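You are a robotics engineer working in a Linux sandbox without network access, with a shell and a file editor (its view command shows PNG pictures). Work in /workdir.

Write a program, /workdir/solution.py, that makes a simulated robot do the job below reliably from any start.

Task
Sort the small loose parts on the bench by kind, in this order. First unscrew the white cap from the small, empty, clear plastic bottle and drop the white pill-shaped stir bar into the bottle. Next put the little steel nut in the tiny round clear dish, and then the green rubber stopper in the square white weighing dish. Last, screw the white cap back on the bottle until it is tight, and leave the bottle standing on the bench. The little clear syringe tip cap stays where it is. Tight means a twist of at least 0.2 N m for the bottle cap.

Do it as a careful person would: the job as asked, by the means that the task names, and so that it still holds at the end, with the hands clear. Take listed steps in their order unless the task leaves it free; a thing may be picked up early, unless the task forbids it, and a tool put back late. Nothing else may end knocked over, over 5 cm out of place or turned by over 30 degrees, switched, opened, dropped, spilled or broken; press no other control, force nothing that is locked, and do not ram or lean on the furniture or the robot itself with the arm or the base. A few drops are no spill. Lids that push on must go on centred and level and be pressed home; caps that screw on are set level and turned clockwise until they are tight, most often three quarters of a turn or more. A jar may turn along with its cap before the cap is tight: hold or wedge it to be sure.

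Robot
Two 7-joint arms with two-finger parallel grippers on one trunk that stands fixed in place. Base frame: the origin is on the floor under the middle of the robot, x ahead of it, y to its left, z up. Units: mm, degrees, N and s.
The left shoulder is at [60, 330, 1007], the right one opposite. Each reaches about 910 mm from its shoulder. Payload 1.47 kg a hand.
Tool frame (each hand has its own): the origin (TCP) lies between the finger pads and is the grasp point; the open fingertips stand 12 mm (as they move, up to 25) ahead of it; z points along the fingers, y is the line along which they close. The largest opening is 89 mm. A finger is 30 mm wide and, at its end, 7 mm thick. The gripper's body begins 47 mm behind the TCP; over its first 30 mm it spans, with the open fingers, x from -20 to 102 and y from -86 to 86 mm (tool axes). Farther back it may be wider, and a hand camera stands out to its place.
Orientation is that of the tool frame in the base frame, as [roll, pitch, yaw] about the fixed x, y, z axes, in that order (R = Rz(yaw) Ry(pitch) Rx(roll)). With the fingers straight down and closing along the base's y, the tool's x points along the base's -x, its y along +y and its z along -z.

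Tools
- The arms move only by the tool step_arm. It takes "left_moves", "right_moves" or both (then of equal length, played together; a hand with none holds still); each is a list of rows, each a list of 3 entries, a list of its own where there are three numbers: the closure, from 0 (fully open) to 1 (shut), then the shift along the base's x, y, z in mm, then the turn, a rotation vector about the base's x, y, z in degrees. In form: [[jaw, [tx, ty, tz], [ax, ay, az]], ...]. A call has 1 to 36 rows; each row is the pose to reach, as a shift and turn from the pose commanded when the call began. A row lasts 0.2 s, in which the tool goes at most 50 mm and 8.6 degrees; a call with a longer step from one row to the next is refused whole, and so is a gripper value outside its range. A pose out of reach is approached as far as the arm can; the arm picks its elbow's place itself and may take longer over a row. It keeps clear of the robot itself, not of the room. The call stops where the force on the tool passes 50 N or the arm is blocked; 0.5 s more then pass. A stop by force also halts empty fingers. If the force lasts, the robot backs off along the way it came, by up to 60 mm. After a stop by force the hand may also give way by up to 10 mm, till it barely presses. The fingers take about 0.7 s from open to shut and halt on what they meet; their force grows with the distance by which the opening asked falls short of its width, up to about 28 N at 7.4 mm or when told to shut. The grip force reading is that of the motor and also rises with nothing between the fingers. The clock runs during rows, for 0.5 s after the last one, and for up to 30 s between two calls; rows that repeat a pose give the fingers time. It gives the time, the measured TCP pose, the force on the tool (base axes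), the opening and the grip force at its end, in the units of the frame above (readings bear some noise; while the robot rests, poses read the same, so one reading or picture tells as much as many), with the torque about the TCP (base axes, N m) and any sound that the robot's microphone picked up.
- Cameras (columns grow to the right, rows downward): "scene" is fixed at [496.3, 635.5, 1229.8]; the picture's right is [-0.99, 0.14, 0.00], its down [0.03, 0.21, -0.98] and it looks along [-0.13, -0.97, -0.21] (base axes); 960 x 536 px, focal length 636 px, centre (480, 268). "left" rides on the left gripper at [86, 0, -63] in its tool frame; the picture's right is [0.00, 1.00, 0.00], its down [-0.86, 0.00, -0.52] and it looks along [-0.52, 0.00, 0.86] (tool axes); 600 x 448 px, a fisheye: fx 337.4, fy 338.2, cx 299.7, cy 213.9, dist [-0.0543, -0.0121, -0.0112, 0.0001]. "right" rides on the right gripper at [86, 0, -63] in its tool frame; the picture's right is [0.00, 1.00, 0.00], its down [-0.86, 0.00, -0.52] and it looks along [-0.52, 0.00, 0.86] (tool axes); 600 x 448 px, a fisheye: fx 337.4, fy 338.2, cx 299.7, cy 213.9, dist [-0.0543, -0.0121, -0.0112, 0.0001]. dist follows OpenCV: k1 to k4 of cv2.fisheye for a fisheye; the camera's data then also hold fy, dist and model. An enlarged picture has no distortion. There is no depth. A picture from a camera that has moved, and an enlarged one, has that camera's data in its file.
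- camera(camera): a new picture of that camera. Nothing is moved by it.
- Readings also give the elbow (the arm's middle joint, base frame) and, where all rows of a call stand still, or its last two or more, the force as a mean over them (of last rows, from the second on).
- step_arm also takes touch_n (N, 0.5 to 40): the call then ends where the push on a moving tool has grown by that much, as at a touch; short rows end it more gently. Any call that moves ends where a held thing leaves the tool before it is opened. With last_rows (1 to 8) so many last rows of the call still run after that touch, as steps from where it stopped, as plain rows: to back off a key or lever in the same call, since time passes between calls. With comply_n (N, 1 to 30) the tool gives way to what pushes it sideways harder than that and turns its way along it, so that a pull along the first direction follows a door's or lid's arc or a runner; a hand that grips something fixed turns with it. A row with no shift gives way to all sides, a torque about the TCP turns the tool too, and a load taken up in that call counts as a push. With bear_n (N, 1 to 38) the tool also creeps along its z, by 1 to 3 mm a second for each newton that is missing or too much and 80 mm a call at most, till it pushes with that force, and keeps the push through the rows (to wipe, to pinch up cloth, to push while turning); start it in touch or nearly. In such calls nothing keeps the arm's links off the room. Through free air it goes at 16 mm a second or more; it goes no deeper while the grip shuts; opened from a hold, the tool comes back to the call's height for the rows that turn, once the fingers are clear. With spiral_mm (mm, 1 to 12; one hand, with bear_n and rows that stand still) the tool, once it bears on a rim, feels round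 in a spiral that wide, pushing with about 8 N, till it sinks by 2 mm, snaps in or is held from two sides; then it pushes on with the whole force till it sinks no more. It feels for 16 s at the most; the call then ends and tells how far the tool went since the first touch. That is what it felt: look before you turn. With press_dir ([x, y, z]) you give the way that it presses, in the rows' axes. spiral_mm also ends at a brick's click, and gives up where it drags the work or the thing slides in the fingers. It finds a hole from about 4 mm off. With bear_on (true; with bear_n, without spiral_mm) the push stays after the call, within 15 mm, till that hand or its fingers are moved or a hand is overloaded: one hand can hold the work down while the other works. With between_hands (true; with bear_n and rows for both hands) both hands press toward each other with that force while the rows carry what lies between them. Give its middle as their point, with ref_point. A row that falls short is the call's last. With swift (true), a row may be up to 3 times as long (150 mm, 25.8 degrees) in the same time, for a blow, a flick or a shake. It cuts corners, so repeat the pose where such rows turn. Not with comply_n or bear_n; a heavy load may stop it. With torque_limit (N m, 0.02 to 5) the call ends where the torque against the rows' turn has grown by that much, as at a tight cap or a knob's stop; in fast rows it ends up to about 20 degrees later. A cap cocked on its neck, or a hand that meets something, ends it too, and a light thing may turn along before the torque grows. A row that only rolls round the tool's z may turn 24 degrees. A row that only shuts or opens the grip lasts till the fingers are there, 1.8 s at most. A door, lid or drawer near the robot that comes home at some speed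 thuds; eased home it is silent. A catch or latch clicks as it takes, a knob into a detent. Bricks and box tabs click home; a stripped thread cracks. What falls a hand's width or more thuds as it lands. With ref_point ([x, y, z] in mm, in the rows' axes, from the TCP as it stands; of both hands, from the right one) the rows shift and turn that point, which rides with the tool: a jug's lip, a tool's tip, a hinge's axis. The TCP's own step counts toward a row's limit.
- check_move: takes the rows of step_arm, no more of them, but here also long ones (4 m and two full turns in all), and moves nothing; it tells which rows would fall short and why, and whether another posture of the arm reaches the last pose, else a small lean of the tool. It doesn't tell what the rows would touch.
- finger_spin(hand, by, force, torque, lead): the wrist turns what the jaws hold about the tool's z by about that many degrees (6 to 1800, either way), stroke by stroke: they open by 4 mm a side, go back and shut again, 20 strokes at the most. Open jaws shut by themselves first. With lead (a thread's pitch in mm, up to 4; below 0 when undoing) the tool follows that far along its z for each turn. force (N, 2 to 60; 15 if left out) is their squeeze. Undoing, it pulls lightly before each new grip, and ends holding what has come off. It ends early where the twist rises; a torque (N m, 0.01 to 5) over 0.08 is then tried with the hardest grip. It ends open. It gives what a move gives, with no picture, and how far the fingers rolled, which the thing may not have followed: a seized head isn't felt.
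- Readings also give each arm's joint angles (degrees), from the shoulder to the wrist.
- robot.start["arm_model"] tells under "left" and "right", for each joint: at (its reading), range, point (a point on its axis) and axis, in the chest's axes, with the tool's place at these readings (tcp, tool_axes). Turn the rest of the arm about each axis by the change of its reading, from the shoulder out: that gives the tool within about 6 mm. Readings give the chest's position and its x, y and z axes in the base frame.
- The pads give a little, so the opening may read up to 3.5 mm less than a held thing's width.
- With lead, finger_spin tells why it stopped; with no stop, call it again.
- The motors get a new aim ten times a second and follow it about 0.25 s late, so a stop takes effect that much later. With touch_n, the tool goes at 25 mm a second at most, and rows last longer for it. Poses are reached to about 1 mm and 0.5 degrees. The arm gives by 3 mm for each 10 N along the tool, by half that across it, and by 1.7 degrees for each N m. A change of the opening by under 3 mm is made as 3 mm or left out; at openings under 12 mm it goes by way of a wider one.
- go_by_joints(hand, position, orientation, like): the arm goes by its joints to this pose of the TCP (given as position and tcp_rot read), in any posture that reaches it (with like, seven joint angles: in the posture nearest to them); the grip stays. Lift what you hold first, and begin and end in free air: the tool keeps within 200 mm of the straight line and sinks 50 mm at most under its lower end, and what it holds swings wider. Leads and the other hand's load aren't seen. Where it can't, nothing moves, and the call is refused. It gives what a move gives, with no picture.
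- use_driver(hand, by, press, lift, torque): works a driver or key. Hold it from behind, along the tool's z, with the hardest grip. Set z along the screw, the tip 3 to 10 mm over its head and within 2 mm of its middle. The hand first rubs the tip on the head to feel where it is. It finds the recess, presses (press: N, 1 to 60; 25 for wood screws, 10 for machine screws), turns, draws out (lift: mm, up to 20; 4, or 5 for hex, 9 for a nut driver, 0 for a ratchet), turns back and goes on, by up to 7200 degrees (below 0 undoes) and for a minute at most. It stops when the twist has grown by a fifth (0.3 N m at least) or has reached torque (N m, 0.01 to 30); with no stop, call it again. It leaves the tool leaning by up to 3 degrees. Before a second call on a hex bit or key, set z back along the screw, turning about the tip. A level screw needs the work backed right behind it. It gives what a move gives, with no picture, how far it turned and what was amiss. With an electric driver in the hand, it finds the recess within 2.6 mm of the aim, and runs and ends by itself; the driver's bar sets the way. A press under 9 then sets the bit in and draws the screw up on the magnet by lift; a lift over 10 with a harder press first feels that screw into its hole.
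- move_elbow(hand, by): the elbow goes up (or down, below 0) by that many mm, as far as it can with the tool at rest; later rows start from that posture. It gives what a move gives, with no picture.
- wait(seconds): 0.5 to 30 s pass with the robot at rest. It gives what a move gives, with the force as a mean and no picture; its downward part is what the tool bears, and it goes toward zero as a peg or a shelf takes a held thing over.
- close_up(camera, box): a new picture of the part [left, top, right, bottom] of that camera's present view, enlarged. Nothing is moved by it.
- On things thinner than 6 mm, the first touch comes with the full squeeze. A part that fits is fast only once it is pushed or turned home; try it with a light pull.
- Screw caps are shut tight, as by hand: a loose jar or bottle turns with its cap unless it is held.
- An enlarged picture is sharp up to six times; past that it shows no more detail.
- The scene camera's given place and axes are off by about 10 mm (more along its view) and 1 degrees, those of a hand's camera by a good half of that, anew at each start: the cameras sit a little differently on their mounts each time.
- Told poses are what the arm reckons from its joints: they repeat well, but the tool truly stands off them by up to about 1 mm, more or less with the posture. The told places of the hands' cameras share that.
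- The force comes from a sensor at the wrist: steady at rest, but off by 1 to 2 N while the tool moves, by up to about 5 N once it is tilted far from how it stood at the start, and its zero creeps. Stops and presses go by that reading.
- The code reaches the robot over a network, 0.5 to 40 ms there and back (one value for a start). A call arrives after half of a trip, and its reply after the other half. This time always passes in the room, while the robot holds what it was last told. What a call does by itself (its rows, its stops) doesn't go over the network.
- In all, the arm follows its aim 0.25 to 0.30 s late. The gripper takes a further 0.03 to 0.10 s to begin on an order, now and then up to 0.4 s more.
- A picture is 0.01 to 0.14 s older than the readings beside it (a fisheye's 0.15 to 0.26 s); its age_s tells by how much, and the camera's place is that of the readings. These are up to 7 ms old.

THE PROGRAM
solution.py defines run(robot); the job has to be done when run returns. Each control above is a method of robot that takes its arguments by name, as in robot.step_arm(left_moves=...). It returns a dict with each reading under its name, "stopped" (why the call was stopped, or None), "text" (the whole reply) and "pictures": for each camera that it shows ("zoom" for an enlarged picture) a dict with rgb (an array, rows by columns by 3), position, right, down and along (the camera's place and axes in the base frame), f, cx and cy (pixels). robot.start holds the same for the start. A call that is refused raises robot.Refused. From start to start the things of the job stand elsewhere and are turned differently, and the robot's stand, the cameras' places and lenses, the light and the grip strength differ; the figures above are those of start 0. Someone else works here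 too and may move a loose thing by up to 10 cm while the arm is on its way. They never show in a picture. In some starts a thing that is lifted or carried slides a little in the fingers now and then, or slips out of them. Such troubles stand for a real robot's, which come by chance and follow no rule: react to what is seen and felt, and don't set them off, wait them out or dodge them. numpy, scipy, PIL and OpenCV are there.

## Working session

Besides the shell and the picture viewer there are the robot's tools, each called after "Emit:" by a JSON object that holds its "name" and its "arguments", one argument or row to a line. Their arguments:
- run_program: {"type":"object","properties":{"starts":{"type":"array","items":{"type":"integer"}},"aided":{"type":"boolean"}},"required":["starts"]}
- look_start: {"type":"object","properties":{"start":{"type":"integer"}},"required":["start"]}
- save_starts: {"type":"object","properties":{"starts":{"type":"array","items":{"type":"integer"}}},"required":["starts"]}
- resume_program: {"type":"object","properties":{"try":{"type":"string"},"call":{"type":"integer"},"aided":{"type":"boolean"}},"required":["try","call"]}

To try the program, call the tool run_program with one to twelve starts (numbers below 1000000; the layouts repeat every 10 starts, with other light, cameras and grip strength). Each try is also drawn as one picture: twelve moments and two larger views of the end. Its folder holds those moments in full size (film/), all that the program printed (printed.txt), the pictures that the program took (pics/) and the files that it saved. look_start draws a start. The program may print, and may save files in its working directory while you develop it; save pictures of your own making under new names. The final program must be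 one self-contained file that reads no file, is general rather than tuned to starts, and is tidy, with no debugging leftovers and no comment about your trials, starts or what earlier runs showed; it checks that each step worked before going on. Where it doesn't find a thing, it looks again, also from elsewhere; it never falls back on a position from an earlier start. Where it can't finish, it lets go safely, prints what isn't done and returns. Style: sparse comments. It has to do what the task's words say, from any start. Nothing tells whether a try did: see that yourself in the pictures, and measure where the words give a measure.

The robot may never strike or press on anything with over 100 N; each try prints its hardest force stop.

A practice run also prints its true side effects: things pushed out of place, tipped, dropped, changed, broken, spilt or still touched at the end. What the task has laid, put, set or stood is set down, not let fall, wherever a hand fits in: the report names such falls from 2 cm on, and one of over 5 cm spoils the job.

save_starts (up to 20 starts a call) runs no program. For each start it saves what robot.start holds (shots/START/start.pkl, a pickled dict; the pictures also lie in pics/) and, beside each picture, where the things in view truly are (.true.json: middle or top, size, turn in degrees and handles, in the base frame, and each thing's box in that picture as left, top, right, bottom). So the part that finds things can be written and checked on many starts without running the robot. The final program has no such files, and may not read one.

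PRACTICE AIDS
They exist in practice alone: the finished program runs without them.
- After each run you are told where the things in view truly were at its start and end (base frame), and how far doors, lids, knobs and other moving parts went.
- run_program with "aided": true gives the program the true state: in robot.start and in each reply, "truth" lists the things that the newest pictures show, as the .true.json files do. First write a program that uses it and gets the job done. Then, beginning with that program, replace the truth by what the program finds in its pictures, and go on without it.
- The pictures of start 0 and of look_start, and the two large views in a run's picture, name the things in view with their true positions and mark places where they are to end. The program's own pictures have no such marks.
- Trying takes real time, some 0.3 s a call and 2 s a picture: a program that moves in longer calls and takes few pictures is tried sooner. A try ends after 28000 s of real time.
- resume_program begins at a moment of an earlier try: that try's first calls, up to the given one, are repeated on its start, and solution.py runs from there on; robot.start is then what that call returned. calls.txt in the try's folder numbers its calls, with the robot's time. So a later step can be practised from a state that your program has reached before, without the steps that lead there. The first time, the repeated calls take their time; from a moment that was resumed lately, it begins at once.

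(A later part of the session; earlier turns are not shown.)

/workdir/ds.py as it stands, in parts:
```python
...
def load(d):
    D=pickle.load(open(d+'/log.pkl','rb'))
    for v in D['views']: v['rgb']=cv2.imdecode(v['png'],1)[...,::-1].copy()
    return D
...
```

Emit:
{"name": "run_program", "arguments": {
  "starts": [250,251,252,253,254,255,256,257,258,259]
}}

```text
start 250: the program ran to its end; ended at 348 s after 203 calls; force stops 0; side effects: none; picture: runs/037_start250/film.png
truly, at the start (base frame, mm): plastic bottle middle [449.0, -271.0, 954.0], turned 160.0 degrees; magnetic stir bar middle [540.0, -90.0, 904.0], turned -4.0 degrees; steel nut middle [561.0, 76.0, 902.0], turned 168.0 degrees; small clear dish middle [500.0, 31.0, 903.0], turned -115.0 degrees; rubber stopper middle [597.0, -102.0, 918.0], turned 109.0 degrees; weighing dish middle [511.0, -171.0, 913.0], turned -82.0 degrees; syringe tip cap middle [540.0, 128.0, 908.0], turned -90.0 degrees; bottle cap middle [449.0, -271.0, 1002.0], turned 160.0 degrees; tube cap middle [491.0, 310.0, 993.0], turned -110.0 degrees; pump power switch middle [700.0, 108.0, 932.0], turned to 12.0 degrees (shut -12.0, open 12.0); run key middle [664.0, 221.0, 945.0], slid to -0.0 (shut 0.0, open 2.0); buffer line middle [791.0, -43.0, 1027.0]; tube fitting middle [757.0, -76.0, 999.0], turned -89.0 degrees; stop key middle [664.0, 245.0, 945.0], slid to -0.0 (shut 0.0, open 2.0); tube fitting middle [757.0, -93.0, 999.0], turned -89.0 degrees; splash shield middle [767.0, -51.0, 999.0], turned -89.0 degrees
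truly, at the end (base frame, mm): plastic bottle middle [450.0, -272.0, 954.0], turned 160.0 degrees; magnetic stir bar middle [437.0, -268.0, 908.0], turned -172.0 degrees; steel nut middle [500.0, 34.0, 906.0], turned 166.0 degrees; small clear dish middle [500.0, 31.0, 903.0], turned -115.0 degrees; rubber stopper middle [501.0, -105.0, 922.0], turned 39.0 degrees; weighing dish middle [500.0, -104.0, 913.0], turned -81.0 degrees; tube cap middle [491.0, 310.0, 993.0], turned -110.0 degrees; sample tube middle [491.0, 310.0, 948.0], turned -110.0 degrees; glass beaker middle [558.0, 363.0, 945.0], turned -115.0 degrees; bottle cap middle [450.0, -272.0, 1002.0], turned 150.0 degrees; tweezers arm middle [465.0, -580.0, 905.0], turned to -0.0 degrees (shut 0.0, open 3.0); tweezers middle [465.0, -588.0, 901.0], turned -92.0 degrees; rate key middle [664.0, 293.0, 945.0], slid to -0.0 (shut 0.0, open 2.0); volume key middle [664.0, 269.0, 945.0], slid to -0.0 (shut 0.0, open 2.0); stop key middle [664.0, 245.0, 945.0], slid to -0.0 (shut 0.0, open 2.0); run key middle [664.0, 221.0, 945.0], slid to -0.0 (shut 0.0, open 2.0)
truly, parts that move: pump power switch turns from -12 (shut) to 12 (open) degrees: 12 at the start, 12 to 12 on the way, 12 at the end; run key slides from 0 (shut) to 2 (open) mm: -0 at the start, -0 to -0 on the way, -0 at the end; stop key slides from 0 (shut) to 2 (open) mm: -0 at the start, -0 to -0 on the way, -0 at the end; tweezers arm turns from 0 (shut) to 3 (open) degrees: -0 at the start, -0 to -0 on the way, -0 at the end; rate key slides from 0 (shut) to 2 (open) mm: -0 at the start, -0 to -0 on the way, -0 at the end; volume key slides from 0 (shut) to 2 (open) mm: -0 at the start, -0 to -0 on the way, -0 at the end; microtube lid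 turns from 0 (shut) to 130 (open) degrees: -0 at the start, -0 to -0 on the way, -0 at the end; microtube lid turns from 0 (shut) to 130 (open) degrees: -0 at the start, -0 to -0 on the way, -0 at the end
the tray was not seen in its place; trying again
All done.

start 251: the program ran to its end; ended at 341 s after 195 calls; force stops 0; side effects: none; picture: runs/037_start251/film.png
truly, at the start (base frame, mm): plastic bottle middle [591.0, -176.0, 954.0], turned -67.0 degrees; magnetic stir bar middle [492.0, 177.0, 904.0], turned -110.0 degrees; steel nut middle [476.0, 334.0, 902.0], turned -66.0 degrees; small clear dish middle [489.0, -194.0, 903.0], turned 52.0 degrees; rubber stopper middle [477.0, -118.0, 918.0], turned 153.0 degrees; weighing dish middle [514.0, -293.0, 913.0], turned 99.0 degrees; tube cap middle [491.0, 260.0, 993.0], turned -110.0 degrees; sample tube middle [491.0, 260.0, 948.0], turned -110.0 degrees; syringe tip cap middle [540.0, 78.0, 908.0], turned -90.0 degrees; bottle cap middle [591.0, -176.0, 1002.0], turned -67.0 degrees; run key middle [664.0, 171.0, 945.0], slid to -0.0 (shut 0.0, open 2.0); glass beaker middle [558.0, 313.0, 945.0], turned -115.0 degrees; stop key middle [664.0, 195.0, 945.0], slid to -0.0 (shut 0.0, open 2.0); volume key middle [664.0, 219.0, 945.0], slid to -0.0 (shut 0.0, open 2.0); pump power switch middle [700.0, 58.0, 932.0], turned to 12.0 degrees (shut -12.0, open 12.0); rate key middle [664.0, 243.0, 945.0], slid to -0.0 (shut 0.0, open 2.0)
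truly, at the end (base frame, mm): plastic bottle middle [593.0, -176.0, 954.0], turned -68.0 degrees; magnetic stir bar middle [576.0, -178.0, 908.0], turned 4.0 degrees; steel nut middle [489.0, -194.0, 906.0], turned 17.0 degrees; small clear dish middle [489.0, -194.0, 903.0], turned 52.0 degrees; rubber stopper middle [514.0, -293.0, 922.0], turned 153.0 degrees; weighing dish middle [514.0, -293.0, 913.0], turned 99.0 degrees; tube cap middle [491.0, 260.0, 993.0], turned -110.0 degrees; sample tube middle [491.0, 260.0, 948.0], turned -110.0 degrees; glass beaker middle [558.0, 313.0, 945.0], turned -115.0 degrees; tweezers arm middle [465.0, -630.0, 905.0], turned to -0.0 degrees (shut 0.0, open 3.0); tweezers middle [465.0, -638.0, 901.0], turned -93.0 degrees; rate key middle [664.0, 243.0, 945.0], slid to -0.0 (shut 0.0, open 2.0); measuring cup middle [692.0, 455.0, 919.0], turned -90.0 degrees; volume key middle [664.0, 219.0, 945.0], slid to -0.0 (shut 0.0, open 2.0); stop key middle [664.0, 195.0, 945.0], slid to -0.0 (shut 0.0, open 2.0); z key middle [648.0, -535.0, 918.0], slid to -0.0 (shut 0.0, open 1.0)
truly, parts that move: run key slides from 0 (shut) to 2 (open) mm: -0 at the start, -0 to -0 on the way, -0 at the end; stop key slides from 0 (shut) to 2 (open) mm: -0 at the start, -0 to -0 on the way, -0 at the end; volume key slides from 0 (shut) to 2 (open) mm: -0 at the start, -0 to -0 on the way, -0 at the end; pump power switch turns from -12 (shut) to 12 (open) degrees: 12 at the start, 12 to 12 on the way, 12 at the end; rate key slides from 0 (shut) to 2 (open) mm: -0 at the start, -0 to -0 on the way, -0 at the end; tweezers arm turns from 0 (shut) to 3 (open) degrees: -0 at the start, -0 to -0 on the way, -0 at the end; z key slides from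 0 (shut) to 1 (open) mm: -0 at the start, -0 to -0 on the way, -0 at the end; microtube lid turns from 0 (shut) to 130 (open) degrees: -0 at the start, -0 to -0 on the way, -0 at the end
All done.

start 252: the program ran to its end; ended at 336 s after 199 calls; force stops 0; side effects: none; picture: runs/037_start252/film.png
truly, at the start (base frame, mm): plastic bottle middle [604.0, -112.0, 954.0], turned -5.0 degrees; magnetic stir bar middle [439.0, 166.0, 904.0], turned 100.0 degrees; steel nut middle [418.0, 68.0, 902.0], turned -178.0 degrees; small clear dish middle [575.0, 42.0, 903.0], turned 86.0 degrees; rubber stopper middle [574.0, -21.0, 918.0], turned 108.0 degrees; weighing dish middle [581.0, -223.0, 913.0], turned 13.0 degrees; tube cap middle [491.0, 310.0, 993.0], turned -110.0 degrees; sample tube middle [491.0, 310.0, 948.0], turned -110.0 degrees; syringe tip cap middle [540.0, 128.0, 908.0], turned -90.0 degrees; bottle cap middle [604.0, -112.0, 1002.0], turned -5.0 degrees; glass beaker middle [558.0, 363.0, 945.0], turned -115.0 degrees; run key middle [664.0, 221.0, 945.0], slid to -0.0 (shut 0.0, open 2.0); stop key middle [664.0, 245.0, 945.0], slid to -0.0 (shut 0.0, open 2.0); volume key middle [664.0, 269.0, 945.0], slid to -0.0 (shut 0.0, open 2.0); rate key middle [664.0, 293.0, 945.0], slid to -0.0 (shut 0.0, open 2.0)
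truly, at the end (base frame, mm): plastic bottle middle [606.0, -110.0, 954.0], turned -4.0 degrees; magnetic stir bar middle [589.0, -116.0, 908.0], turned -168.0 degrees; steel nut middle [573.0, 46.0, 906.0], turned 174.0 degrees; small clear dish middle [575.0, 42.0, 903.0], turned 86.0 degrees; rubber stopper middle [581.0, -223.0, 922.0], turned 128.0 degrees; weighing dish middle [581.0, -223.0, 913.0], turned 13.0 degrees; tube cap middle [491.0, 310.0, 993.0], turned -110.0 degrees; sample tube middle [491.0, 310.0, 948.0], turned -110.0 degrees; glass beaker middle [558.0, 363.0, 945.0], turned -115.0 degrees; tweezers arm middle [465.0, -580.0, 905.0], turned to -0.0 degrees (shut 0.0, open 3.0); tweezers middle [465.0, -588.0, 901.0], turned -93.0 degrees; rate key middle [664.0, 293.0, 945.0], slid to -0.0 (shut 0.0, open 2.0); volume key middle [664.0, 269.0, 945.0], slid to -0.0 (shut 0.0, open 2.0); stop key middle [664.0, 245.0, 945.0], slid to -0.0 (shut 0.0, open 2.0); run key middle [664.0, 221.0, 945.0], slid to -0.0 (shut 0.0, open 2.0); syringe tip cap middle [540.0, 128.0, 908.0], turned -90.0 degrees
truly, parts that move: run key slides from 0 (shut) to 2 (open) mm: -0 at the start, -0 to -0 on the way, -0 at the end; stop key slides from 0 (shut) to 2 (open) mm: -0 at the start, -0 to -0 on the way, -0 at the end; volume key slides from 0 (shut) to 2 (open) mm: -0 at the start, -0 to -0 on the way, -0 at the end; rate key slides from 0 (shut) to 2 (open) mm: -0 at the start, -0 to -0 on the way, -0 at the end; tweezers arm turns from 0 (shut) to 3 (open) degrees: -0 at the start, -0 to -0 on the way, -0 at the end; microtube lid turns from 0 (shut) to 130 (open) degrees: -0 at the start, -0 to -0 on the way, -0 at the end; microtube lid turns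 from 0 (shut) to 130 (open) degrees: -0 at the start, -0 to -0 on the way, -0 at the end; microtube lid turns from 0 (shut) to 130 (open) degrees: -0 at the start, -0 to -0 on the way, -0 at the end
All done.

start 253: the program ran to its end; ended at 338 s after 200 calls; force stops 0; side effects: none; picture: runs/037_start253/film.png
truly, at the start (base frame, mm): plastic bottle middle [480.0, -59.0, 954.0], turned 93.0 degrees; magnetic stir bar middle [534.0, 220.0, 904.0], turned 160.0 degrees; steel nut middle [536.0, 408.0, 902.0], turned 62.0 degrees; small clear dish middle [656.0, -34.0, 903.0], turned -123.0 degrees; rubber stopper middle [542.0, 12.0, 918.0], turned -29.0 degrees; weighing dish middle [568.0, -172.0, 913.0], turned 92.0 degrees; bottle cap middle [480.0, -59.0, 1002.0], turned 93.0 degrees; syringe tip cap middle [590.0, 128.0, 908.0], turned -90.0 degrees; tube cap middle [541.0, 310.0, 993.0], turned -110.0 degrees; microtube middle [762.0, -197.0, 989.0], turned -12.0 degrees
truly, at the end (base frame, mm): plastic bottle middle [481.0, -59.0, 954.0], turned 92.0 degrees; steel nut middle [655.0, -34.0, 906.0], turned -176.0 degrees; small clear dish middle [656.0, -34.0, 903.0], turned -123.0 degrees; rubber stopper middle [568.0, -171.0, 922.0], turned -29.0 degrees; weighing dish middle [568.0, -172.0, 913.0], turned 92.0 degrees; tube cap middle [541.0, 310.0, 993.0], turned -110.0 degrees; sample tube middle [541.0, 310.0, 948.0], turned -110.0 degrees; glass beaker middle [608.0, 363.0, 945.0], turned -115.0 degrees; tweezers arm middle [515.0, -580.0, 905.0], turned to -0.0 degrees (shut 0.0, open 3.0); tweezers middle [515.0, -588.0, 901.0], turned -92.0 degrees; rate key middle [714.0, 293.0, 945.0], slid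 to -0.0 (shut 0.0, open 2.0); volume key middle [714.0, 269.0, 945.0], slid to -0.0 (shut 0.0, open 2.0); stop key middle [714.0, 245.0, 945.0], slid to -0.0 (shut 0.0, open 2.0); syringe tip cap middle [590.0, 128.0, 908.0], turned -90.0 degrees; run key middle [714.0, 221.0, 945.0], slid to -0.0 (shut 0.0, open 2.0); measuring cup middle [742.0, 505.0, 919.0], turned -90.0 degrees
truly, parts that move: tweezers arm turns from 0 (shut) to 3 (open) degrees: -0 at the start, -0 to -0 on the way, -0 at the end; rate key slides from 0 (shut) to 2 (open) mm: -0 at the start, -0 to -0 on the way, -0 at the end; volume key slides from 0 (shut) to 2 (open) mm: -0 at the start, -0 to -0 on the way, -0 at the end; stop key slides from 0 (shut) to 2 (open) mm: -0 at the start, -0 to -0 on the way, -0 at the end; run key slides from 0 (shut) to 2 (open) mm: -0 at the start, -0 to -0 on the way, -0 at the end; microtube lid turns from 0 (shut) to 130 (open) degrees: -0 at the start, -0 to -0 on the way, -0 at the end; microtube lid turns from 0 (shut) to 130 (open) degrees: -0 at the start, -0 to -0 on the way, -0 at the end; microtube lid turns from 0 (shut) to 130 (open) degrees: -0 at the start, -0 to -0 on the way, -0 at the end
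All done.

start 254: the program ran to its end; ended at 314 s after 196 calls; force stops 0; side effects: none; picture: runs/037_start254/film.png
truly, at the start (base frame, mm): plastic bottle middle [548.0, -162.0, 954.0], turned -68.0 degrees; magnetic stir bar middle [722.0, 56.0, 904.0], turned -78.0 degrees; steel nut middle [532.0, 54.0, 902.0], turned 54.0 degrees; small clear dish middle [599.0, 64.0, 903.0], turned -92.0 degrees; rubber stopper middle [510.0, 128.0, 918.0], turned 144.0 degrees; weighing dish middle [686.0, -73.0, 913.0], turned 37.0 degrees; bottle cap middle [548.0, -162.0, 1002.0], turned -68.0 degrees; tube cap middle [541.0, 360.0, 993.0], turned -110.0 degrees; sample tube middle [541.0, 360.0, 948.0], turned -110.0 degrees; syringe tip cap middle [590.0, 178.0, 908.0], turned -90.0 degrees
truly, at the end (base frame, mm): plastic bottle middle [549.0, -163.0, 954.0], turned -67.0 degrees; magnetic stir bar middle [537.0, -151.0, 908.0], turned 133.0 degrees; steel nut middle [599.0, 63.0, 906.0], turned 40.0 degrees; small clear dish middle [599.0, 64.0, 903.0], turned -92.0 degrees; rubber stopper middle [684.0, -75.0, 922.0], turned -136.0 degrees; weighing dish middle [686.0, -73.0, 913.0], turned 37.0 degrees; tube cap middle [541.0, 360.0, 993.0], turned -110.0 degrees; sample tube middle [541.0, 360.0, 948.0], turned -110.0 degrees; glass beaker middle [608.0, 413.0, 945.0], turned -115.0 degrees; tweezers arm middle [515.0, -530.0, 905.0], turned to -0.0 degrees (shut 0.0, open 3.0); tweezers middle [515.0, -538.0, 901.0], turned -92.0 degrees; syringe tip cap middle [590.0, 178.0, 908.0], turned -90.0 degrees; rate key middle [714.0, 343.0, 945.0], slid to -0.0 (shut 0.0, open 2.0); volume key middle [714.0, 319.0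, 945.0], slid to -0.0 (shut 0.0, open 2.0); stop key middle [714.0, 295.0, 945.0], slid to -0.0 (shut 0.0, open 2.0); run key middle [714.0, 271.0, 945.0], slid to -0.0 (shut 0.0, open 2.0)
truly, parts that move: tweezers arm turns from 0 (shut) to 3 (open) degrees: -0 at the start, -0 to -0 on the way, -0 at the end; rate key slides from 0 (shut) to 2 (open) mm: -0 at the start, -0 to -0 on the way, -0 at the end; volume key slides from 0 (shut) to 2 (open) mm: -0 at the start, -0 to -0 on the way, -0 at the end; stop key slides from 0 (shut) to 2 (open) mm: -0 at the start, -0 to -0 on the way, -0 at the end; run key slides from 0 (shut) to 2 (open) mm: -0 at the start, -0 to -0 on the way, -0 at the end; microtube lid turns from 0 (shut) to 130 (open) degrees: -0 at the start, -0 to -0 on the way, -0 at the end; microtube lid turns from 0 (shut) to 130 (open) degrees: -0 at the start, -0 to -0 on the way, -0 at the end; microtube lid turns from 0 (shut) to 130 (open) degrees: -0 at the start, -0 to -0 on the way, -0 at the end
All done.

start 255: the program ran to its end; ended at 318 s after 196 calls; force stops 0; side effects: none; picture: runs/037_start255/film.png
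truly, at the start (base frame, mm): plastic bottle middle [635.0, -88.0, 954.0], turned 116.0 degrees; magnetic stir bar middle [527.0, 165.0, 904.0], turned 48.0 degrees; steel nut middle [482.0, 245.0, 902.0], turned 58.0 degrees; small clear dish middle [506.0, -11.0, 903.0], turned -82.0 degrees; rubber stopper middle [497.0, -193.0, 918.0], turned 61.0 degrees; weighing dish middle [493.0, -360.0, 913.0], turned -104.0 degrees; tube cap middle [541.0, 310.0, 993.0], turned -110.0 degrees; sample tube middle [541.0, 310.0, 948.0], turned -110.0 degrees; syringe tip cap middle [590.0, 128.0, 908.0], turned -90.0 degrees; bottle cap middle [635.0, -88.0, 1002.0], turned 116.0 degrees; glass beaker middle [608.0, 363.0, 945.0], turned -115.0 degrees
truly, at the end (base frame, mm): plastic bottle middle [636.0, -87.0, 954.0], turned 117.0 degrees; magnetic stir bar middle [620.0, -94.0, 908.0], turned -148.0 degrees; steel nut middle [506.0, -12.0, 906.0], turned 55.0 degrees; small clear dish middle [506.0, -11.0, 903.0], turned -82.0 degrees; rubber stopper middle [493.0, -360.0, 922.0], turned 61.0 degrees; weighing dish middle [493.0, -360.0, 913.0], turned -103.0 degrees; tube cap middle [541.0, 310.0, 993.0], turned -110.0 degrees; sample tube middle [541.0, 310.0, 948.0], turned -110.0 degrees; glass beaker middle [608.0, 363.0, 945.0], turned -115.0 degrees; tweezers arm middle [515.0, -580.0, 905.0], turned to -0.0 degrees (shut 0.0, open 3.0); tweezers middle [515.0, -588.0, 901.0], turned -92.0 degrees; rate key middle [714.0, 293.0, 945.0], slid to -0.0 (shut 0.0, open 2.0); volume key middle [714.0, 269.0, 945.0], slid to -0.0 (shut 0.0, open 2.0); stop key middle [714.0, 245.0, 945.0], slid to -0.0 (shut 0.0, open 2.0); syringe tip cap middle [590.0,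 128.0, 908.0], turned -90.0 degrees; run key middle [714.0, 221.0, 945.0], slid to -0.0 (shut 0.0, open 2.0)
truly, parts that move: tweezers arm turns from 0 (shut) to 3 (open) degrees: -0 at the start, -0 to -0 on the way, -0 at the end; rate key slides from 0 (shut) to 2 (open) mm: -0 at the start, -0 to -0 on the way, -0 at the end; volume key slides from 0 (shut) to 2 (open) mm: -0 at the start, -0 to -0 on the way, -0 at the end; stop key slides from 0 (shut) to 2 (open) mm: -0 at the start, -0 to -0 on the way, -0 at the end; run key slides from 0 (shut) to 2 (open) mm: -0 at the start, -0 to -0 on the way, -0 at the end; microtube lid turns from 0 (shut) to 130 (open) degrees: -0 at the start, -0 to -0 on the way, -0 at the end; microtube lid turns from 0 (shut) to 130 (open) degrees: -0 at the start, -0 to -0 on the way, -0 at the end; microtube lid turns from 0 (shut) to 130 (open) degrees: -0 at the start, -0 to -0 on the way, -0 at the end
All done.

start 256: the program ran to its end; ended at 307 s after 191 calls; force stops 0; side effects: none; picture: runs/037_start256/film.png
truly, at the start (base frame, mm): plastic bottle middle [553.0, -168.0, 954.0], turned 103.0 degrees; magnetic stir bar middle [649.0, 78.0, 904.0], turned 109.0 degrees; steel nut middle [527.0, 176.0, 902.0], turned -176.0 degrees; small clear dish middle [671.0, -99.0, 903.0], turned 75.0 degrees; rubber stopper middle [505.0, 9.0, 918.0], turned 150.0 degrees; weighing dish middle [558.0, -294.0, 913.0], turned -127.0 degrees; tube cap middle [541.0, 310.0, 993.0], turned -110.0 degrees; bottle cap middle [553.0, -168.0, 1002.0], turned 103.0 degrees; syringe tip cap middle [590.0, 128.0, 908.0], turned -90.0 degrees; sample tube middle [541.0, 310.0, 948.0], turned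 -110.0 degrees; run key middle [714.0, 221.0, 945.0], slid to -0.0 (shut 0.0, open 2.0); glass beaker middle [608.0, 363.0, 945.0], turned -115.0 degrees; stop key middle [714.0, 245.0, 945.0], slid to -0.0 (shut 0.0, open 2.0)
truly, at the end (base frame, mm): plastic bottle middle [554.0, -168.0, 954.0], turned 103.0 degrees; magnetic stir bar middle [552.0, -166.0, 913.0], turned 47.0 degrees; steel nut middle [671.0, -99.0, 906.0], turned 170.0 degrees; small clear dish middle [671.0, -99.0, 903.0], turned 75.0 degrees; rubber stopper middle [559.0, -294.0, 922.0], turned 153.0 degrees; weighing dish middle [558.0, -294.0, 913.0], turned -127.0 degrees; tube cap middle [541.0, 310.0, 993.0], turned -110.0 degrees; sample tube middle [541.0, 310.0, 948.0], turned -110.0 degrees; glass beaker middle [608.0, 363.0, 945.0], turned -115.0 degrees; tweezers arm middle [515.0, -580.0, 905.0], turned to -0.0 degrees (shut 0.0, open 3.0); tweezers middle [515.0, -588.0, 901.0], turned -93.0 degrees; rate key middle [714.0, 293.0, 945.0], slid to -0.0 (shut 0.0, open 2.0); volume key middle [714.0, 269.0, 945.0], slid to -0.0 (shut 0.0, open 2.0); stop key middle [714.0, 245.0, 945.0], slid to -0.0 (shut 0.0, open 2.0); syringe tip cap middle [590.0, 128.0, 908.0], turned -90.0 degrees; run key middle [714.0, 221.0, 945.0], slid to -0.0 (shut 0.0, open 2.0)
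truly, parts that move: run key slides from 0 (shut) to 2 (open) mm: -0 at the start, -0 to -0 on the way, -0 at the end; stop key slides from 0 (shut) to 2 (open) mm: -0 at the start, -0 to -0 on the way, -0 at the end; tweezers arm turns from 0 (shut) to 3 (open) degrees: -0 at the start, -0 to -0 on the way, -0 at the end; rate key slides from 0 (shut) to 2 (open) mm: -0 at the start, -0 to -0 on the way, -0 at the end; volume key slides from 0 (shut) to 2 (open) mm: -0 at the start, -0 to -0 on the way, -0 at the end; microtube lid turns from 0 (shut) to 130 (open) degrees: -0 at the start, -0 to -0 on the way, -0 at the end; microtube lid turns from 0 (shut) to 130 (open) degrees: -0 at the start, -0 to -0 on the way, -0 at the end; microtube lid turns from 0 (shut) to 130 (open) degrees: -0 at the start, -0 to -0 on the way, -0 at the end
All done.

start 257: the program ran to its end; ended at 320 s after 196 calls; force stops 0; side effects: none; picture: runs/037_start257/film.png
truly, at the start (base frame, mm): plastic bottle middle [479.0, -129.0, 954.0], turned -168.0 degrees; magnetic stir bar middle [561.0, 181.0, 904.0], turned -129.0 degrees; steel nut middle [494.0, 98.0, 902.0], turned 111.0 degrees; small clear dish middle [523.0, -32.0, 903.0], turned -56.0 degrees; rubber stopper middle [536.0, 42.0, 918.0], turned 129.0 degrees; weighing dish middle [675.0, -142.0, 913.0], turned 106.0 degrees; bottle cap middle [479.0, -129.0, 1002.0], turned -168.0 degrees; tube cap middle [541.0, 310.0, 993.0], turned -110.0 degrees; sample tube middle [541.0, 310.0, 948.0], turned -110.0 degrees; syringe tip cap middle [590.0, 128.0, 908.0], turned -90.0 degrees; glass beaker middle [608.0, 363.0, 945.0], turned -115.0 degrees; microtube lid middle [762.0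, -198.0, 1009.0], turned to -0.0 degrees (shut 0.0, open 130.0)
truly, at the end (base frame, mm): plastic bottle middle [481.0, -127.0, 954.0], turned -169.0 degrees; magnetic stir bar middle [480.0, -141.0, 908.0], turned -72.0 degrees; steel nut middle [523.0, -32.0, 906.0], turned 103.0 degrees; small clear dish middle [523.0, -32.0, 903.0], turned -56.0 degrees; rubber stopper middle [674.0, -141.0, 922.0], turned 159.0 degrees; weighing dish middle [675.0, -142.0, 913.0], turned 106.0 degrees; tube cap middle [541.0, 310.0, 993.0], turned -110.0 degrees; sample tube middle [541.0, 310.0, 948.0], turned -110.0 degrees; glass beaker middle [608.0, 363.0, 945.0], turned -115.0 degrees; tweezers arm middle [515.0, -580.0, 905.0], turned to -0.0 degrees (shut 0.0, open 3.0); tweezers middle [515.0, -588.0, 901.0], turned -93.0 degrees; rate key middle [714.0, 293.0, 945.0], slid to -0.0 (shut 0.0, open 2.0); volume key middle [714.0, 269.0, 945.0], slid to -0.0 (shut 0.0, open 2.0); stop key middle [714.0, 245.0, 945.0], slid to -0.0 (shut 0.0, open 2.0); syringe tip cap middle [590.0, 128.0, 908.0], turned -90.0 degrees; run key middle [714.0, 221.0, 945.0], slid to -0.0 (shut 0.0, open 2.0)
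truly, parts that move: microtube lid turns from 0 (shut) to 130 (open) degrees: -0 at the start, -0 to -0 on the way, -0 at the end; tweezers arm turns from 0 (shut) to 3 (open) degrees: -0 at the start, -0 to -0 on the way, -0 at the end; rate key slides from 0 (shut) to 2 (open) mm: -0 at the start, -0 to -0 on the way, -0 at the end; volume key slides from 0 (shut) to 2 (open) mm: -0 at the start, -0 to -0 on the way, -0 at the end; stop key slides from 0 (shut) to 2 (open) mm: -0 at the start, -0 to -0 on the way, -0 at the end; run key slides from 0 (shut) to 2 (open) mm: -0 at the start, -0 to -0 on the way, -0 at the end; microtube lid turns from 0 (shut) to 130 (open) degrees: -0 at the start, -0 to -0 on the way, -0 at the end; microtube lid turns from 0 (shut) to 130 (open) degrees: -0 at the start, -0 to -0 on the way, -0 at the end
All done.

start 258: the program ran to its end; ended at 329 s after 199 calls; force stops 0; side effects: none; picture: runs/037_start258/film.png
truly, at the start (base frame, mm): plastic bottle middle [494.0, -125.0, 954.0], turned -171.0 degrees; magnetic stir bar middle [489.0, 150.0, 904.0], turned -12.0 degrees; steel nut middle [615.0, 392.0, 902.0], turned -58.0 degrees; small clear dish middle [612.0, 7.0, 903.0], turned -160.0 degrees; rubber stopper middle [646.0, -52.0, 918.0], turned 114.0 degrees; weighing dish middle [510.0, -271.0, 913.0], turned 60.0 degrees; bottle cap middle [494.0, -125.0, 1002.0], turned -171.0 degrees; tube cap middle [541.0, 260.0, 993.0], turned -110.0 degrees; sample tube middle [541.0, 260.0, 948.0], turned -110.0 degrees; syringe tip cap middle [590.0, 78.0, 908.0], turned -90.0 degrees; glass beaker middle [608.0, 313.0, 945.0], turned -115.0 degrees; run key middle [714.0, 171.0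, 945.0], slid to -0.0 (shut 0.0, open 2.0); stop key middle [714.0, 195.0, 945.0], slid to -0.0 (shut 0.0, open 2.0); volume key middle [714.0, 219.0, 945.0], slid to -0.0 (shut 0.0, open 2.0); rate key middle [714.0, 243.0, 945.0], slid to -0.0 (shut 0.0, open 2.0)
truly, at the end (base frame, mm): plastic bottle middle [495.0, -126.0, 954.0], turned -172.0 degrees; magnetic stir bar middle [488.0, -129.0, 913.0], turned -51.0 degrees; steel nut middle [612.0, 8.0, 906.0], turned -46.0 degrees; small clear dish middle [612.0, 7.0, 903.0], turned -160.0 degrees; rubber stopper middle [510.0, -272.0, 922.0], turned 94.0 degrees; weighing dish middle [511.0, -271.0, 913.0], turned 60.0 degrees; tube cap middle [541.0, 260.0, 993.0], turned -110.0 degrees; sample tube middle [541.0, 260.0, 948.0], turned -110.0 degrees; glass beaker middle [608.0, 313.0, 945.0], turned -115.0 degrees; tweezers arm middle [515.0, -630.0, 905.0], turned to -0.0 degrees (shut 0.0, open 3.0); tweezers middle [515.0, -638.0, 901.0], turned -93.0 degrees; rate key middle [714.0, 243.0, 945.0], slid to -0.0 (shut 0.0, open 2.0); volume key middle [714.0, 219.0, 945.0], slid to -0.0 (shut 0.0, open 2.0); measuring cup middle [742.0, 455.0, 919.0], turned -90.0 degrees; stop key middle [714.0, 195.0, 945.0], slid to -0.0 (shut 0.0, open 2.0); bottle cap middle [495.0, -126.0, 1002.0], turned -169.0 degrees
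truly, parts that move: run key slides from 0 (shut) to 2 (open) mm: -0 at the start, -0 to -0 on the way, -0 at the end; stop key slides from 0 (shut) to 2 (open) mm: -0 at the start, -0 to -0 on the way, -0 at the end; volume key slides from 0 (shut) to 2 (open) mm: -0 at the start, -0 to -0 on the way, -0 at the end; rate key slides from 0 (shut) to 2 (open) mm: -0 at the start, -0 to -0 on the way, -0 at the end; tweezers arm turns from 0 (shut) to 3 (open) degrees: -0 at the start, -0 to -0 on the way, -0 at the end; microtube lid turns from 0 (shut) to 130 (open) degrees: -0 at the start, -0 to -0 on the way, -0 at the end; microtube lid turns from 0 (shut) to 130 (open) degrees: -0 at the start, -0 to -0 on the way, -0 at the end; microtube lid turns from 0 (shut) to 130 (open) degrees: -0 at the start, -0 to -0 on the way, -0 at the end
All done.

start 259: the program ran to its end; ended at 336 s after 196 calls; force stops 0; side effects: none; picture: runs/037_start259/film.png
truly, at the start (base frame, mm): plastic bottle middle [434.0, -252.0, 954.0], turned 175.0 degrees; magnetic stir bar middle [581.0, -19.0, 904.0], turned -152.0 degrees; steel nut middle [479.0, 464.0, 902.0], turned -91.0 degrees; small clear dish middle [537.0, 93.0, 903.0], turned -115.0 degrees; rubber stopper middle [444.0, 26.0, 918.0], turned -32.0 degrees; weighing dish middle [587.0, -199.0, 913.0], turned 98.0 degrees; tube cap middle [491.0, 360.0, 993.0], turned -110.0 degrees; syringe tip cap middle [540.0, 178.0, 908.0], turned -90.0 degrees; bottle cap middle [434.0, -252.0, 1002.0], turned 175.0 degrees; sample tube middle [491.0, 360.0, 948.0], turned -110.0 degrees; run key middle [664.0, 271.0, 945.0], slid to -0.0 (shut 0.0, open 2.0); pump power switch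 middle [700.0, 158.0, 932.0], turned to 12.0 degrees (shut -12.0, open 12.0); stop key middle [664.0, 295.0, 945.0], slid to -0.0 (shut 0.0, open 2.0); volume key middle [664.0, 319.0, 945.0], slid to -0.0 (shut 0.0, open 2.0); glass beaker middle [558.0, 413.0, 945.0], turned -115.0 degrees; rate key middle [664.0, 343.0, 945.0], slid to -0.0 (shut 0.0, open 2.0)
truly, at the end (base frame, mm): plastic bottle middle [434.0, -252.0, 954.0], turned 173.0 degrees; magnetic stir bar middle [425.0, -258.0, 908.0], turned 39.0 degrees; steel nut middle [538.0, 94.0, 906.0], turned -157.0 degrees; small clear dish middle [537.0, 93.0, 903.0], turned -115.0 degrees; rubber stopper middle [586.0, -193.0, 922.0], turned -27.0 degrees; weighing dish middle [588.0, -199.0, 913.0], turned 97.0 degrees; tube cap middle [491.0, 360.0, 993.0], turned -110.0 degrees; sample tube middle [491.0, 360.0, 948.0], turned -110.0 degrees; glass beaker middle [558.0, 413.0, 945.0], turned -115.0 degrees; tweezers arm middle [465.0, -530.0, 905.0], turned to -0.0 degrees (shut 0.0, open 3.0); tweezers middle [465.0, -538.0, 901.0], turned -92.0 degrees; bottle cap middle [434.0, -252.0, 1002.0], turned -82.0 degrees; stop key middle [664.0, 295.0, 945.0], slid to -0.0 (shut 0.0, open 2.0); syringe tip cap middle [540.0, 178.0, 908.0], turned -90.0 degrees; run key middle [664.0, 271.0, 945.0], slid to -0.0 (shut 0.0, open 2.0); space key middle [631.0, -520.0, 918.0], slid to -0.0 (shut 0.0, open 1.0)
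truly, parts that move: run key slides from 0 (shut) to 2 (open) mm: -0 at the start, -0 to -0 on the way, -0 at the end; pump power switch turns from -12 (shut) to 12 (open) degrees: 12 at the start, 12 to 12 on the way, 12 at the end; stop key slides from 0 (shut) to 2 (open) mm: -0 at the start, -0 to -0 on the way, -0 at the end; volume key slides from 0 (shut) to 2 (open) mm: -0 at the start, -0 to -0 on the way, -0 at the end; rate key slides from 0 (shut) to 2 (open) mm: -0 at the start, -0 to -0 on the way, -0 at the end; tweezers arm turns from 0 (shut) to 3 (open) degrees: -0 at the start, -0 to -0 on the way, -0 at the end; microtube lid turns from 0 (shut) to 130 (open) degrees: -0 at the start, -0 to -0 on the way, -0 at the end; microtube lid turns from 0 (shut) to 130 (open) degrees: -0 at the start, -0 to -0 on the way, -0 at the end
All done.
```

View /workdir/runs/037_start250/film.png

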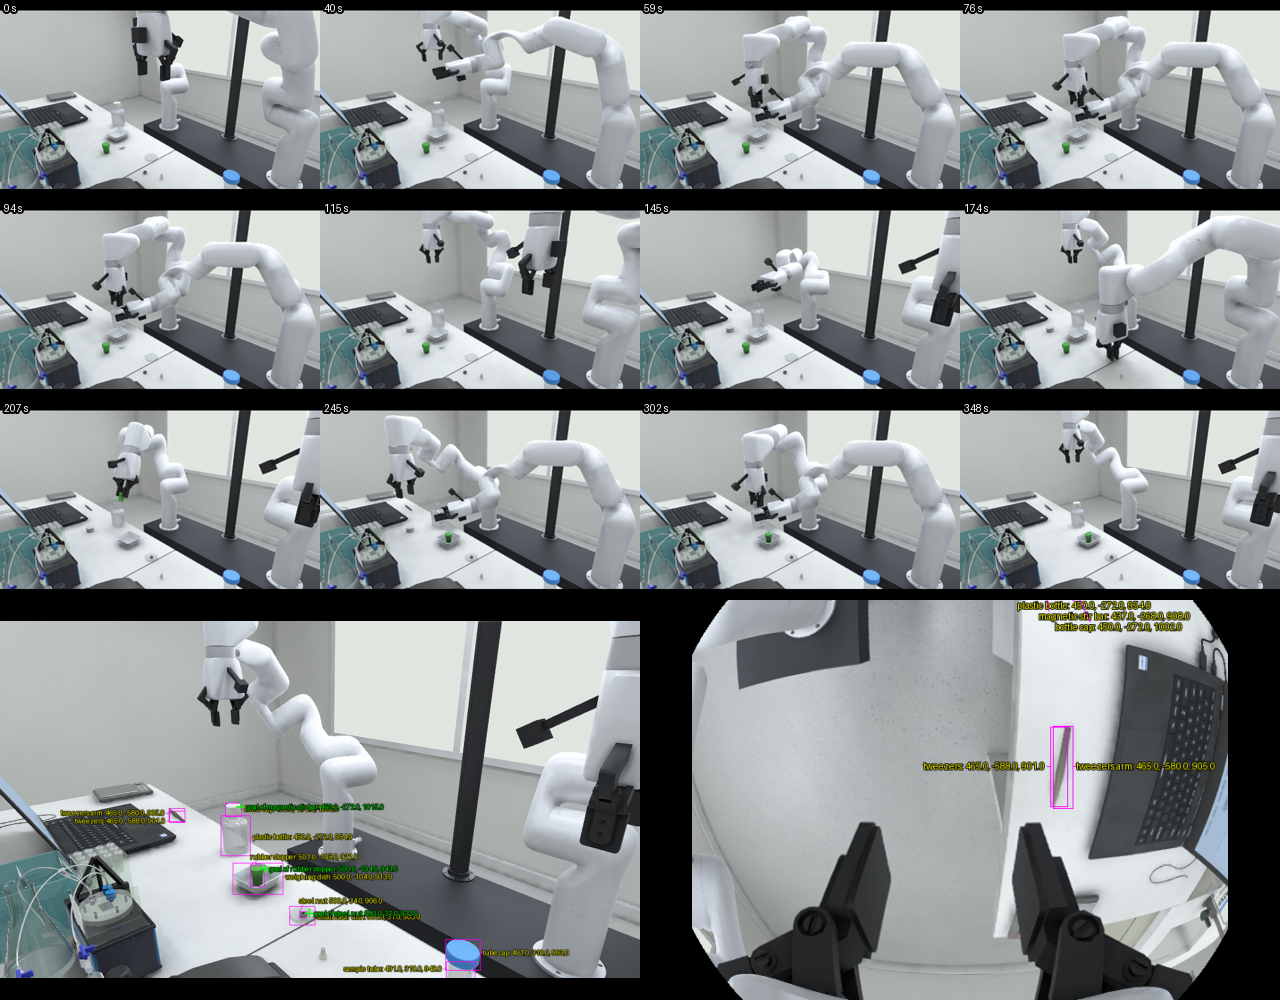

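```bash
cd /workdir; ls runs/037_start250 runs/037_start250/film runs/037_start250/pics | head -120; cut -c1-160 runs/037_start250/calls.txt | sed -n 95,135p
```

```text
runs/037_start250:
calls.txt
film
film.png
pics
printed.txt
solution.py

runs/037_start250/film:
00_0s.png
01_40s.png
02_59s.png
03_76s.png
04_94s.png
05_115s.png
06_145s.png
07_174s.png
08_207s.png
09_245s.png
10_302s.png
11_348s.png

runs/037_start250/pics:
000_left.json
000_left.png
000_right.json
000_right.png
000_scene.json
000_scene.png
004_zoom.json
004_zoom.png
005_zoom.json
005_zoom.png
006_zoom.json
006_zoom.png
007_zoom.json
007_zoom.png
009_zoom.json
009_zoom.png
010_zoom.json
010_zoom.png
011_zoom.json
011_zoom.png
012_zoom.json
012_zoom.png
014_zoom.json
014_zoom.png
015_zoom.json
015_zoom.png
016_zoom.json
016_zoom.png
017_zoom.json
017_zoom.png
025_zoom.json
025_zoom.png
033_zoom.json
033_zoom.png
083_zoom.json
083_zoom.png
087_zoom.json
087_zoom.png
095_zoom.json
095_zoom.png
103_zoom.json
103_zoom.png
108_zoom.json
108_zoom.png
111_zoom.json
111_zoom.png
119_zoom.json
119_zoom.png
127_zoom.json
127_zoom.png
131_zoom.json
131_zoom.png
135_zoom.json
135_zoom.png
139_zoom.json
139_zoom.png
145_zoom.json
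145_zoom.png
149_zoom.json
149_zoom.png
152_zoom.json
152_zoom.png
160_zoom.json
160_zoom.png
163_zoom.json
163_zoom.png
170_zoom.json
170_zoom.png
177_zoom.json
177_zoom.png
180_zoom.json
180_zoom.png
187_zoom.json
187_zoom.png
235_zoom.json
235_zoom.png
95 168.4 s step_arm
96 170.3 s step_arm
97 171.3 s wait
98 171.3 s close_up
99 172.5 s step_arm
100 173.9 s step_arm
101 175.1 s step_arm
102 176.9 s step_arm
103 180.6 s step_arm
104 181.7 s wait
105 181.7 s close_up
106 182.8 s step_arm
107 183.8 s wait
108 183.8 s close_up
109 186.9 s step_arm
110 189.9 s step_arm
111 190.9 s wait
112 190.9 s close_up
113 195.2 s step_arm
114 196.2 s wait
115 196.2 s close_up
116 197.5 s step_arm
117 199.4 s step_arm
118 200.8 s step_arm
119 202.9 s step_arm
120 203.9 s wait
121 203.9 s close_up
122 207.3 s step_arm
123 208.4 s wait
124 208.4 s close_up
125 210.5 s step_arm
126 211.5 s wait
127 211.5 s close_up
128 212.8 s step_arm
129 214.4 s step_arm
130 215.6 s step_arm
131 217.3 s step_arm
132 219.5 s step_arm
133 220.5 s wait
134 220.6 s close_up
135 221.6 s step_arm
```

```bash
cd /workdir && cat > mz.py <<'E'
# mz.py cols width run:idx,... : montage of a run's zoom pictures
import sys,cv2,json,numpy as np
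cols,w=int(sys.argv[1]),int(sys.argv[2]); ims=[]
for a in sys.argv[3:]:
    run,ix=a.split(':'); d='runs/'+run.replace('_','_start')+'/pics/'
    import glob
    fs=sorted(glob.glob(d+'*_zoom.png'))
    for i in ix.split(','):
        f=fs[int(i)] if i.startswith('-') else d+f'{int(i):03}_zoom.png'
        im=cv2.resize(cv2.imread(f),(w,w),interpolation=cv2.INTER_AREA); j=json.load(open(f[:-3]+'json'))
        cv2.putText(im,f'{run}:{f[-12:-9]} {np.round(j.get("position",[0])).astype(int).tolist()}',(4,16),0,0.45,(255,0,0),1); ims.append(im)
while len(ims)%cols: ims.append(np.zeros_like(ims[0]))
cv2.imwrite('v/a.png',np.vstack([np.hstack(ims[i:i+cols]) for i in range(0,len(ims),cols)]))
E
python3 mz.py 4 340 037_250:139,145,149,152,160,163,170,177
```

```text
(no output)
```

View /workdir/v/a.png

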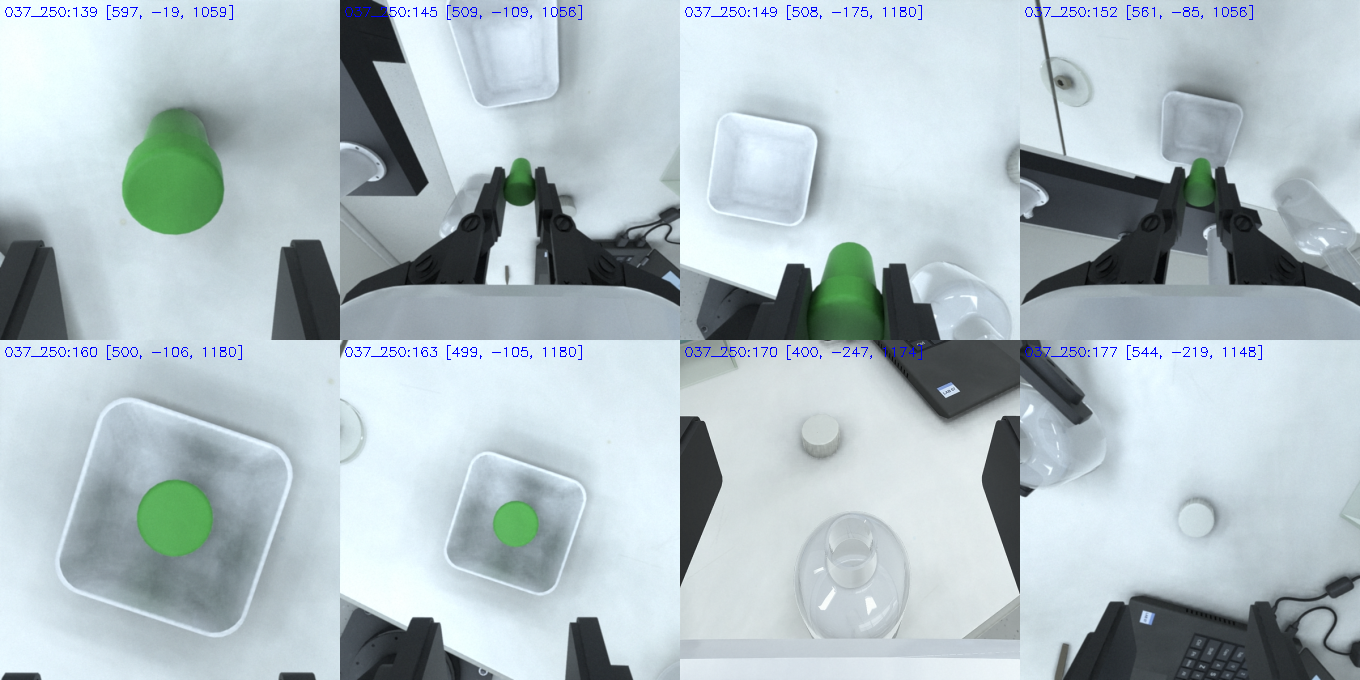

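```bash
cd /workdir && ls runs/037_start253/pics | grep png | tr '\n' ' '; python3 mz.py 5 280 037_250:-1 037_251:-1 037_252:-1 037_253:-1 037_254:-1 037_255:-1 037_256:-1 037_257:-1 037_258:-1 037_259:-1; cp v/a.png v/b.png; python3 mz.py 4 340 037_253:-22,-21,-20,-19,-18,-17,-16,-15
```

```text
000_left.png 000_right.png 000_scene.png 004_zoom.png 005_zoom.png 006_zoom.png 007_zoom.png 009_zoom.png 010_zoom.png 011_zoom.png 012_zoom.png 014_zoom.png 015_zoom.png 016_zoom.png 017_zoom.png 025_zoom.png 033_zoom.png 081_zoom.png 085_zoom.png 095_zoom.png 103_zoom.png 107_zoom.png 110_zoom.png 120_zoom.png 128_zoom.png 131_zoom.png 136_zoom.png 139_zoom.png 143_zoom.png 149_zoom.png 157_zoom.png 160_zoom.png 167_zoom.png 174_zoom.png 177_zoom.png 184_zoom.png 231_zoom.png 
```

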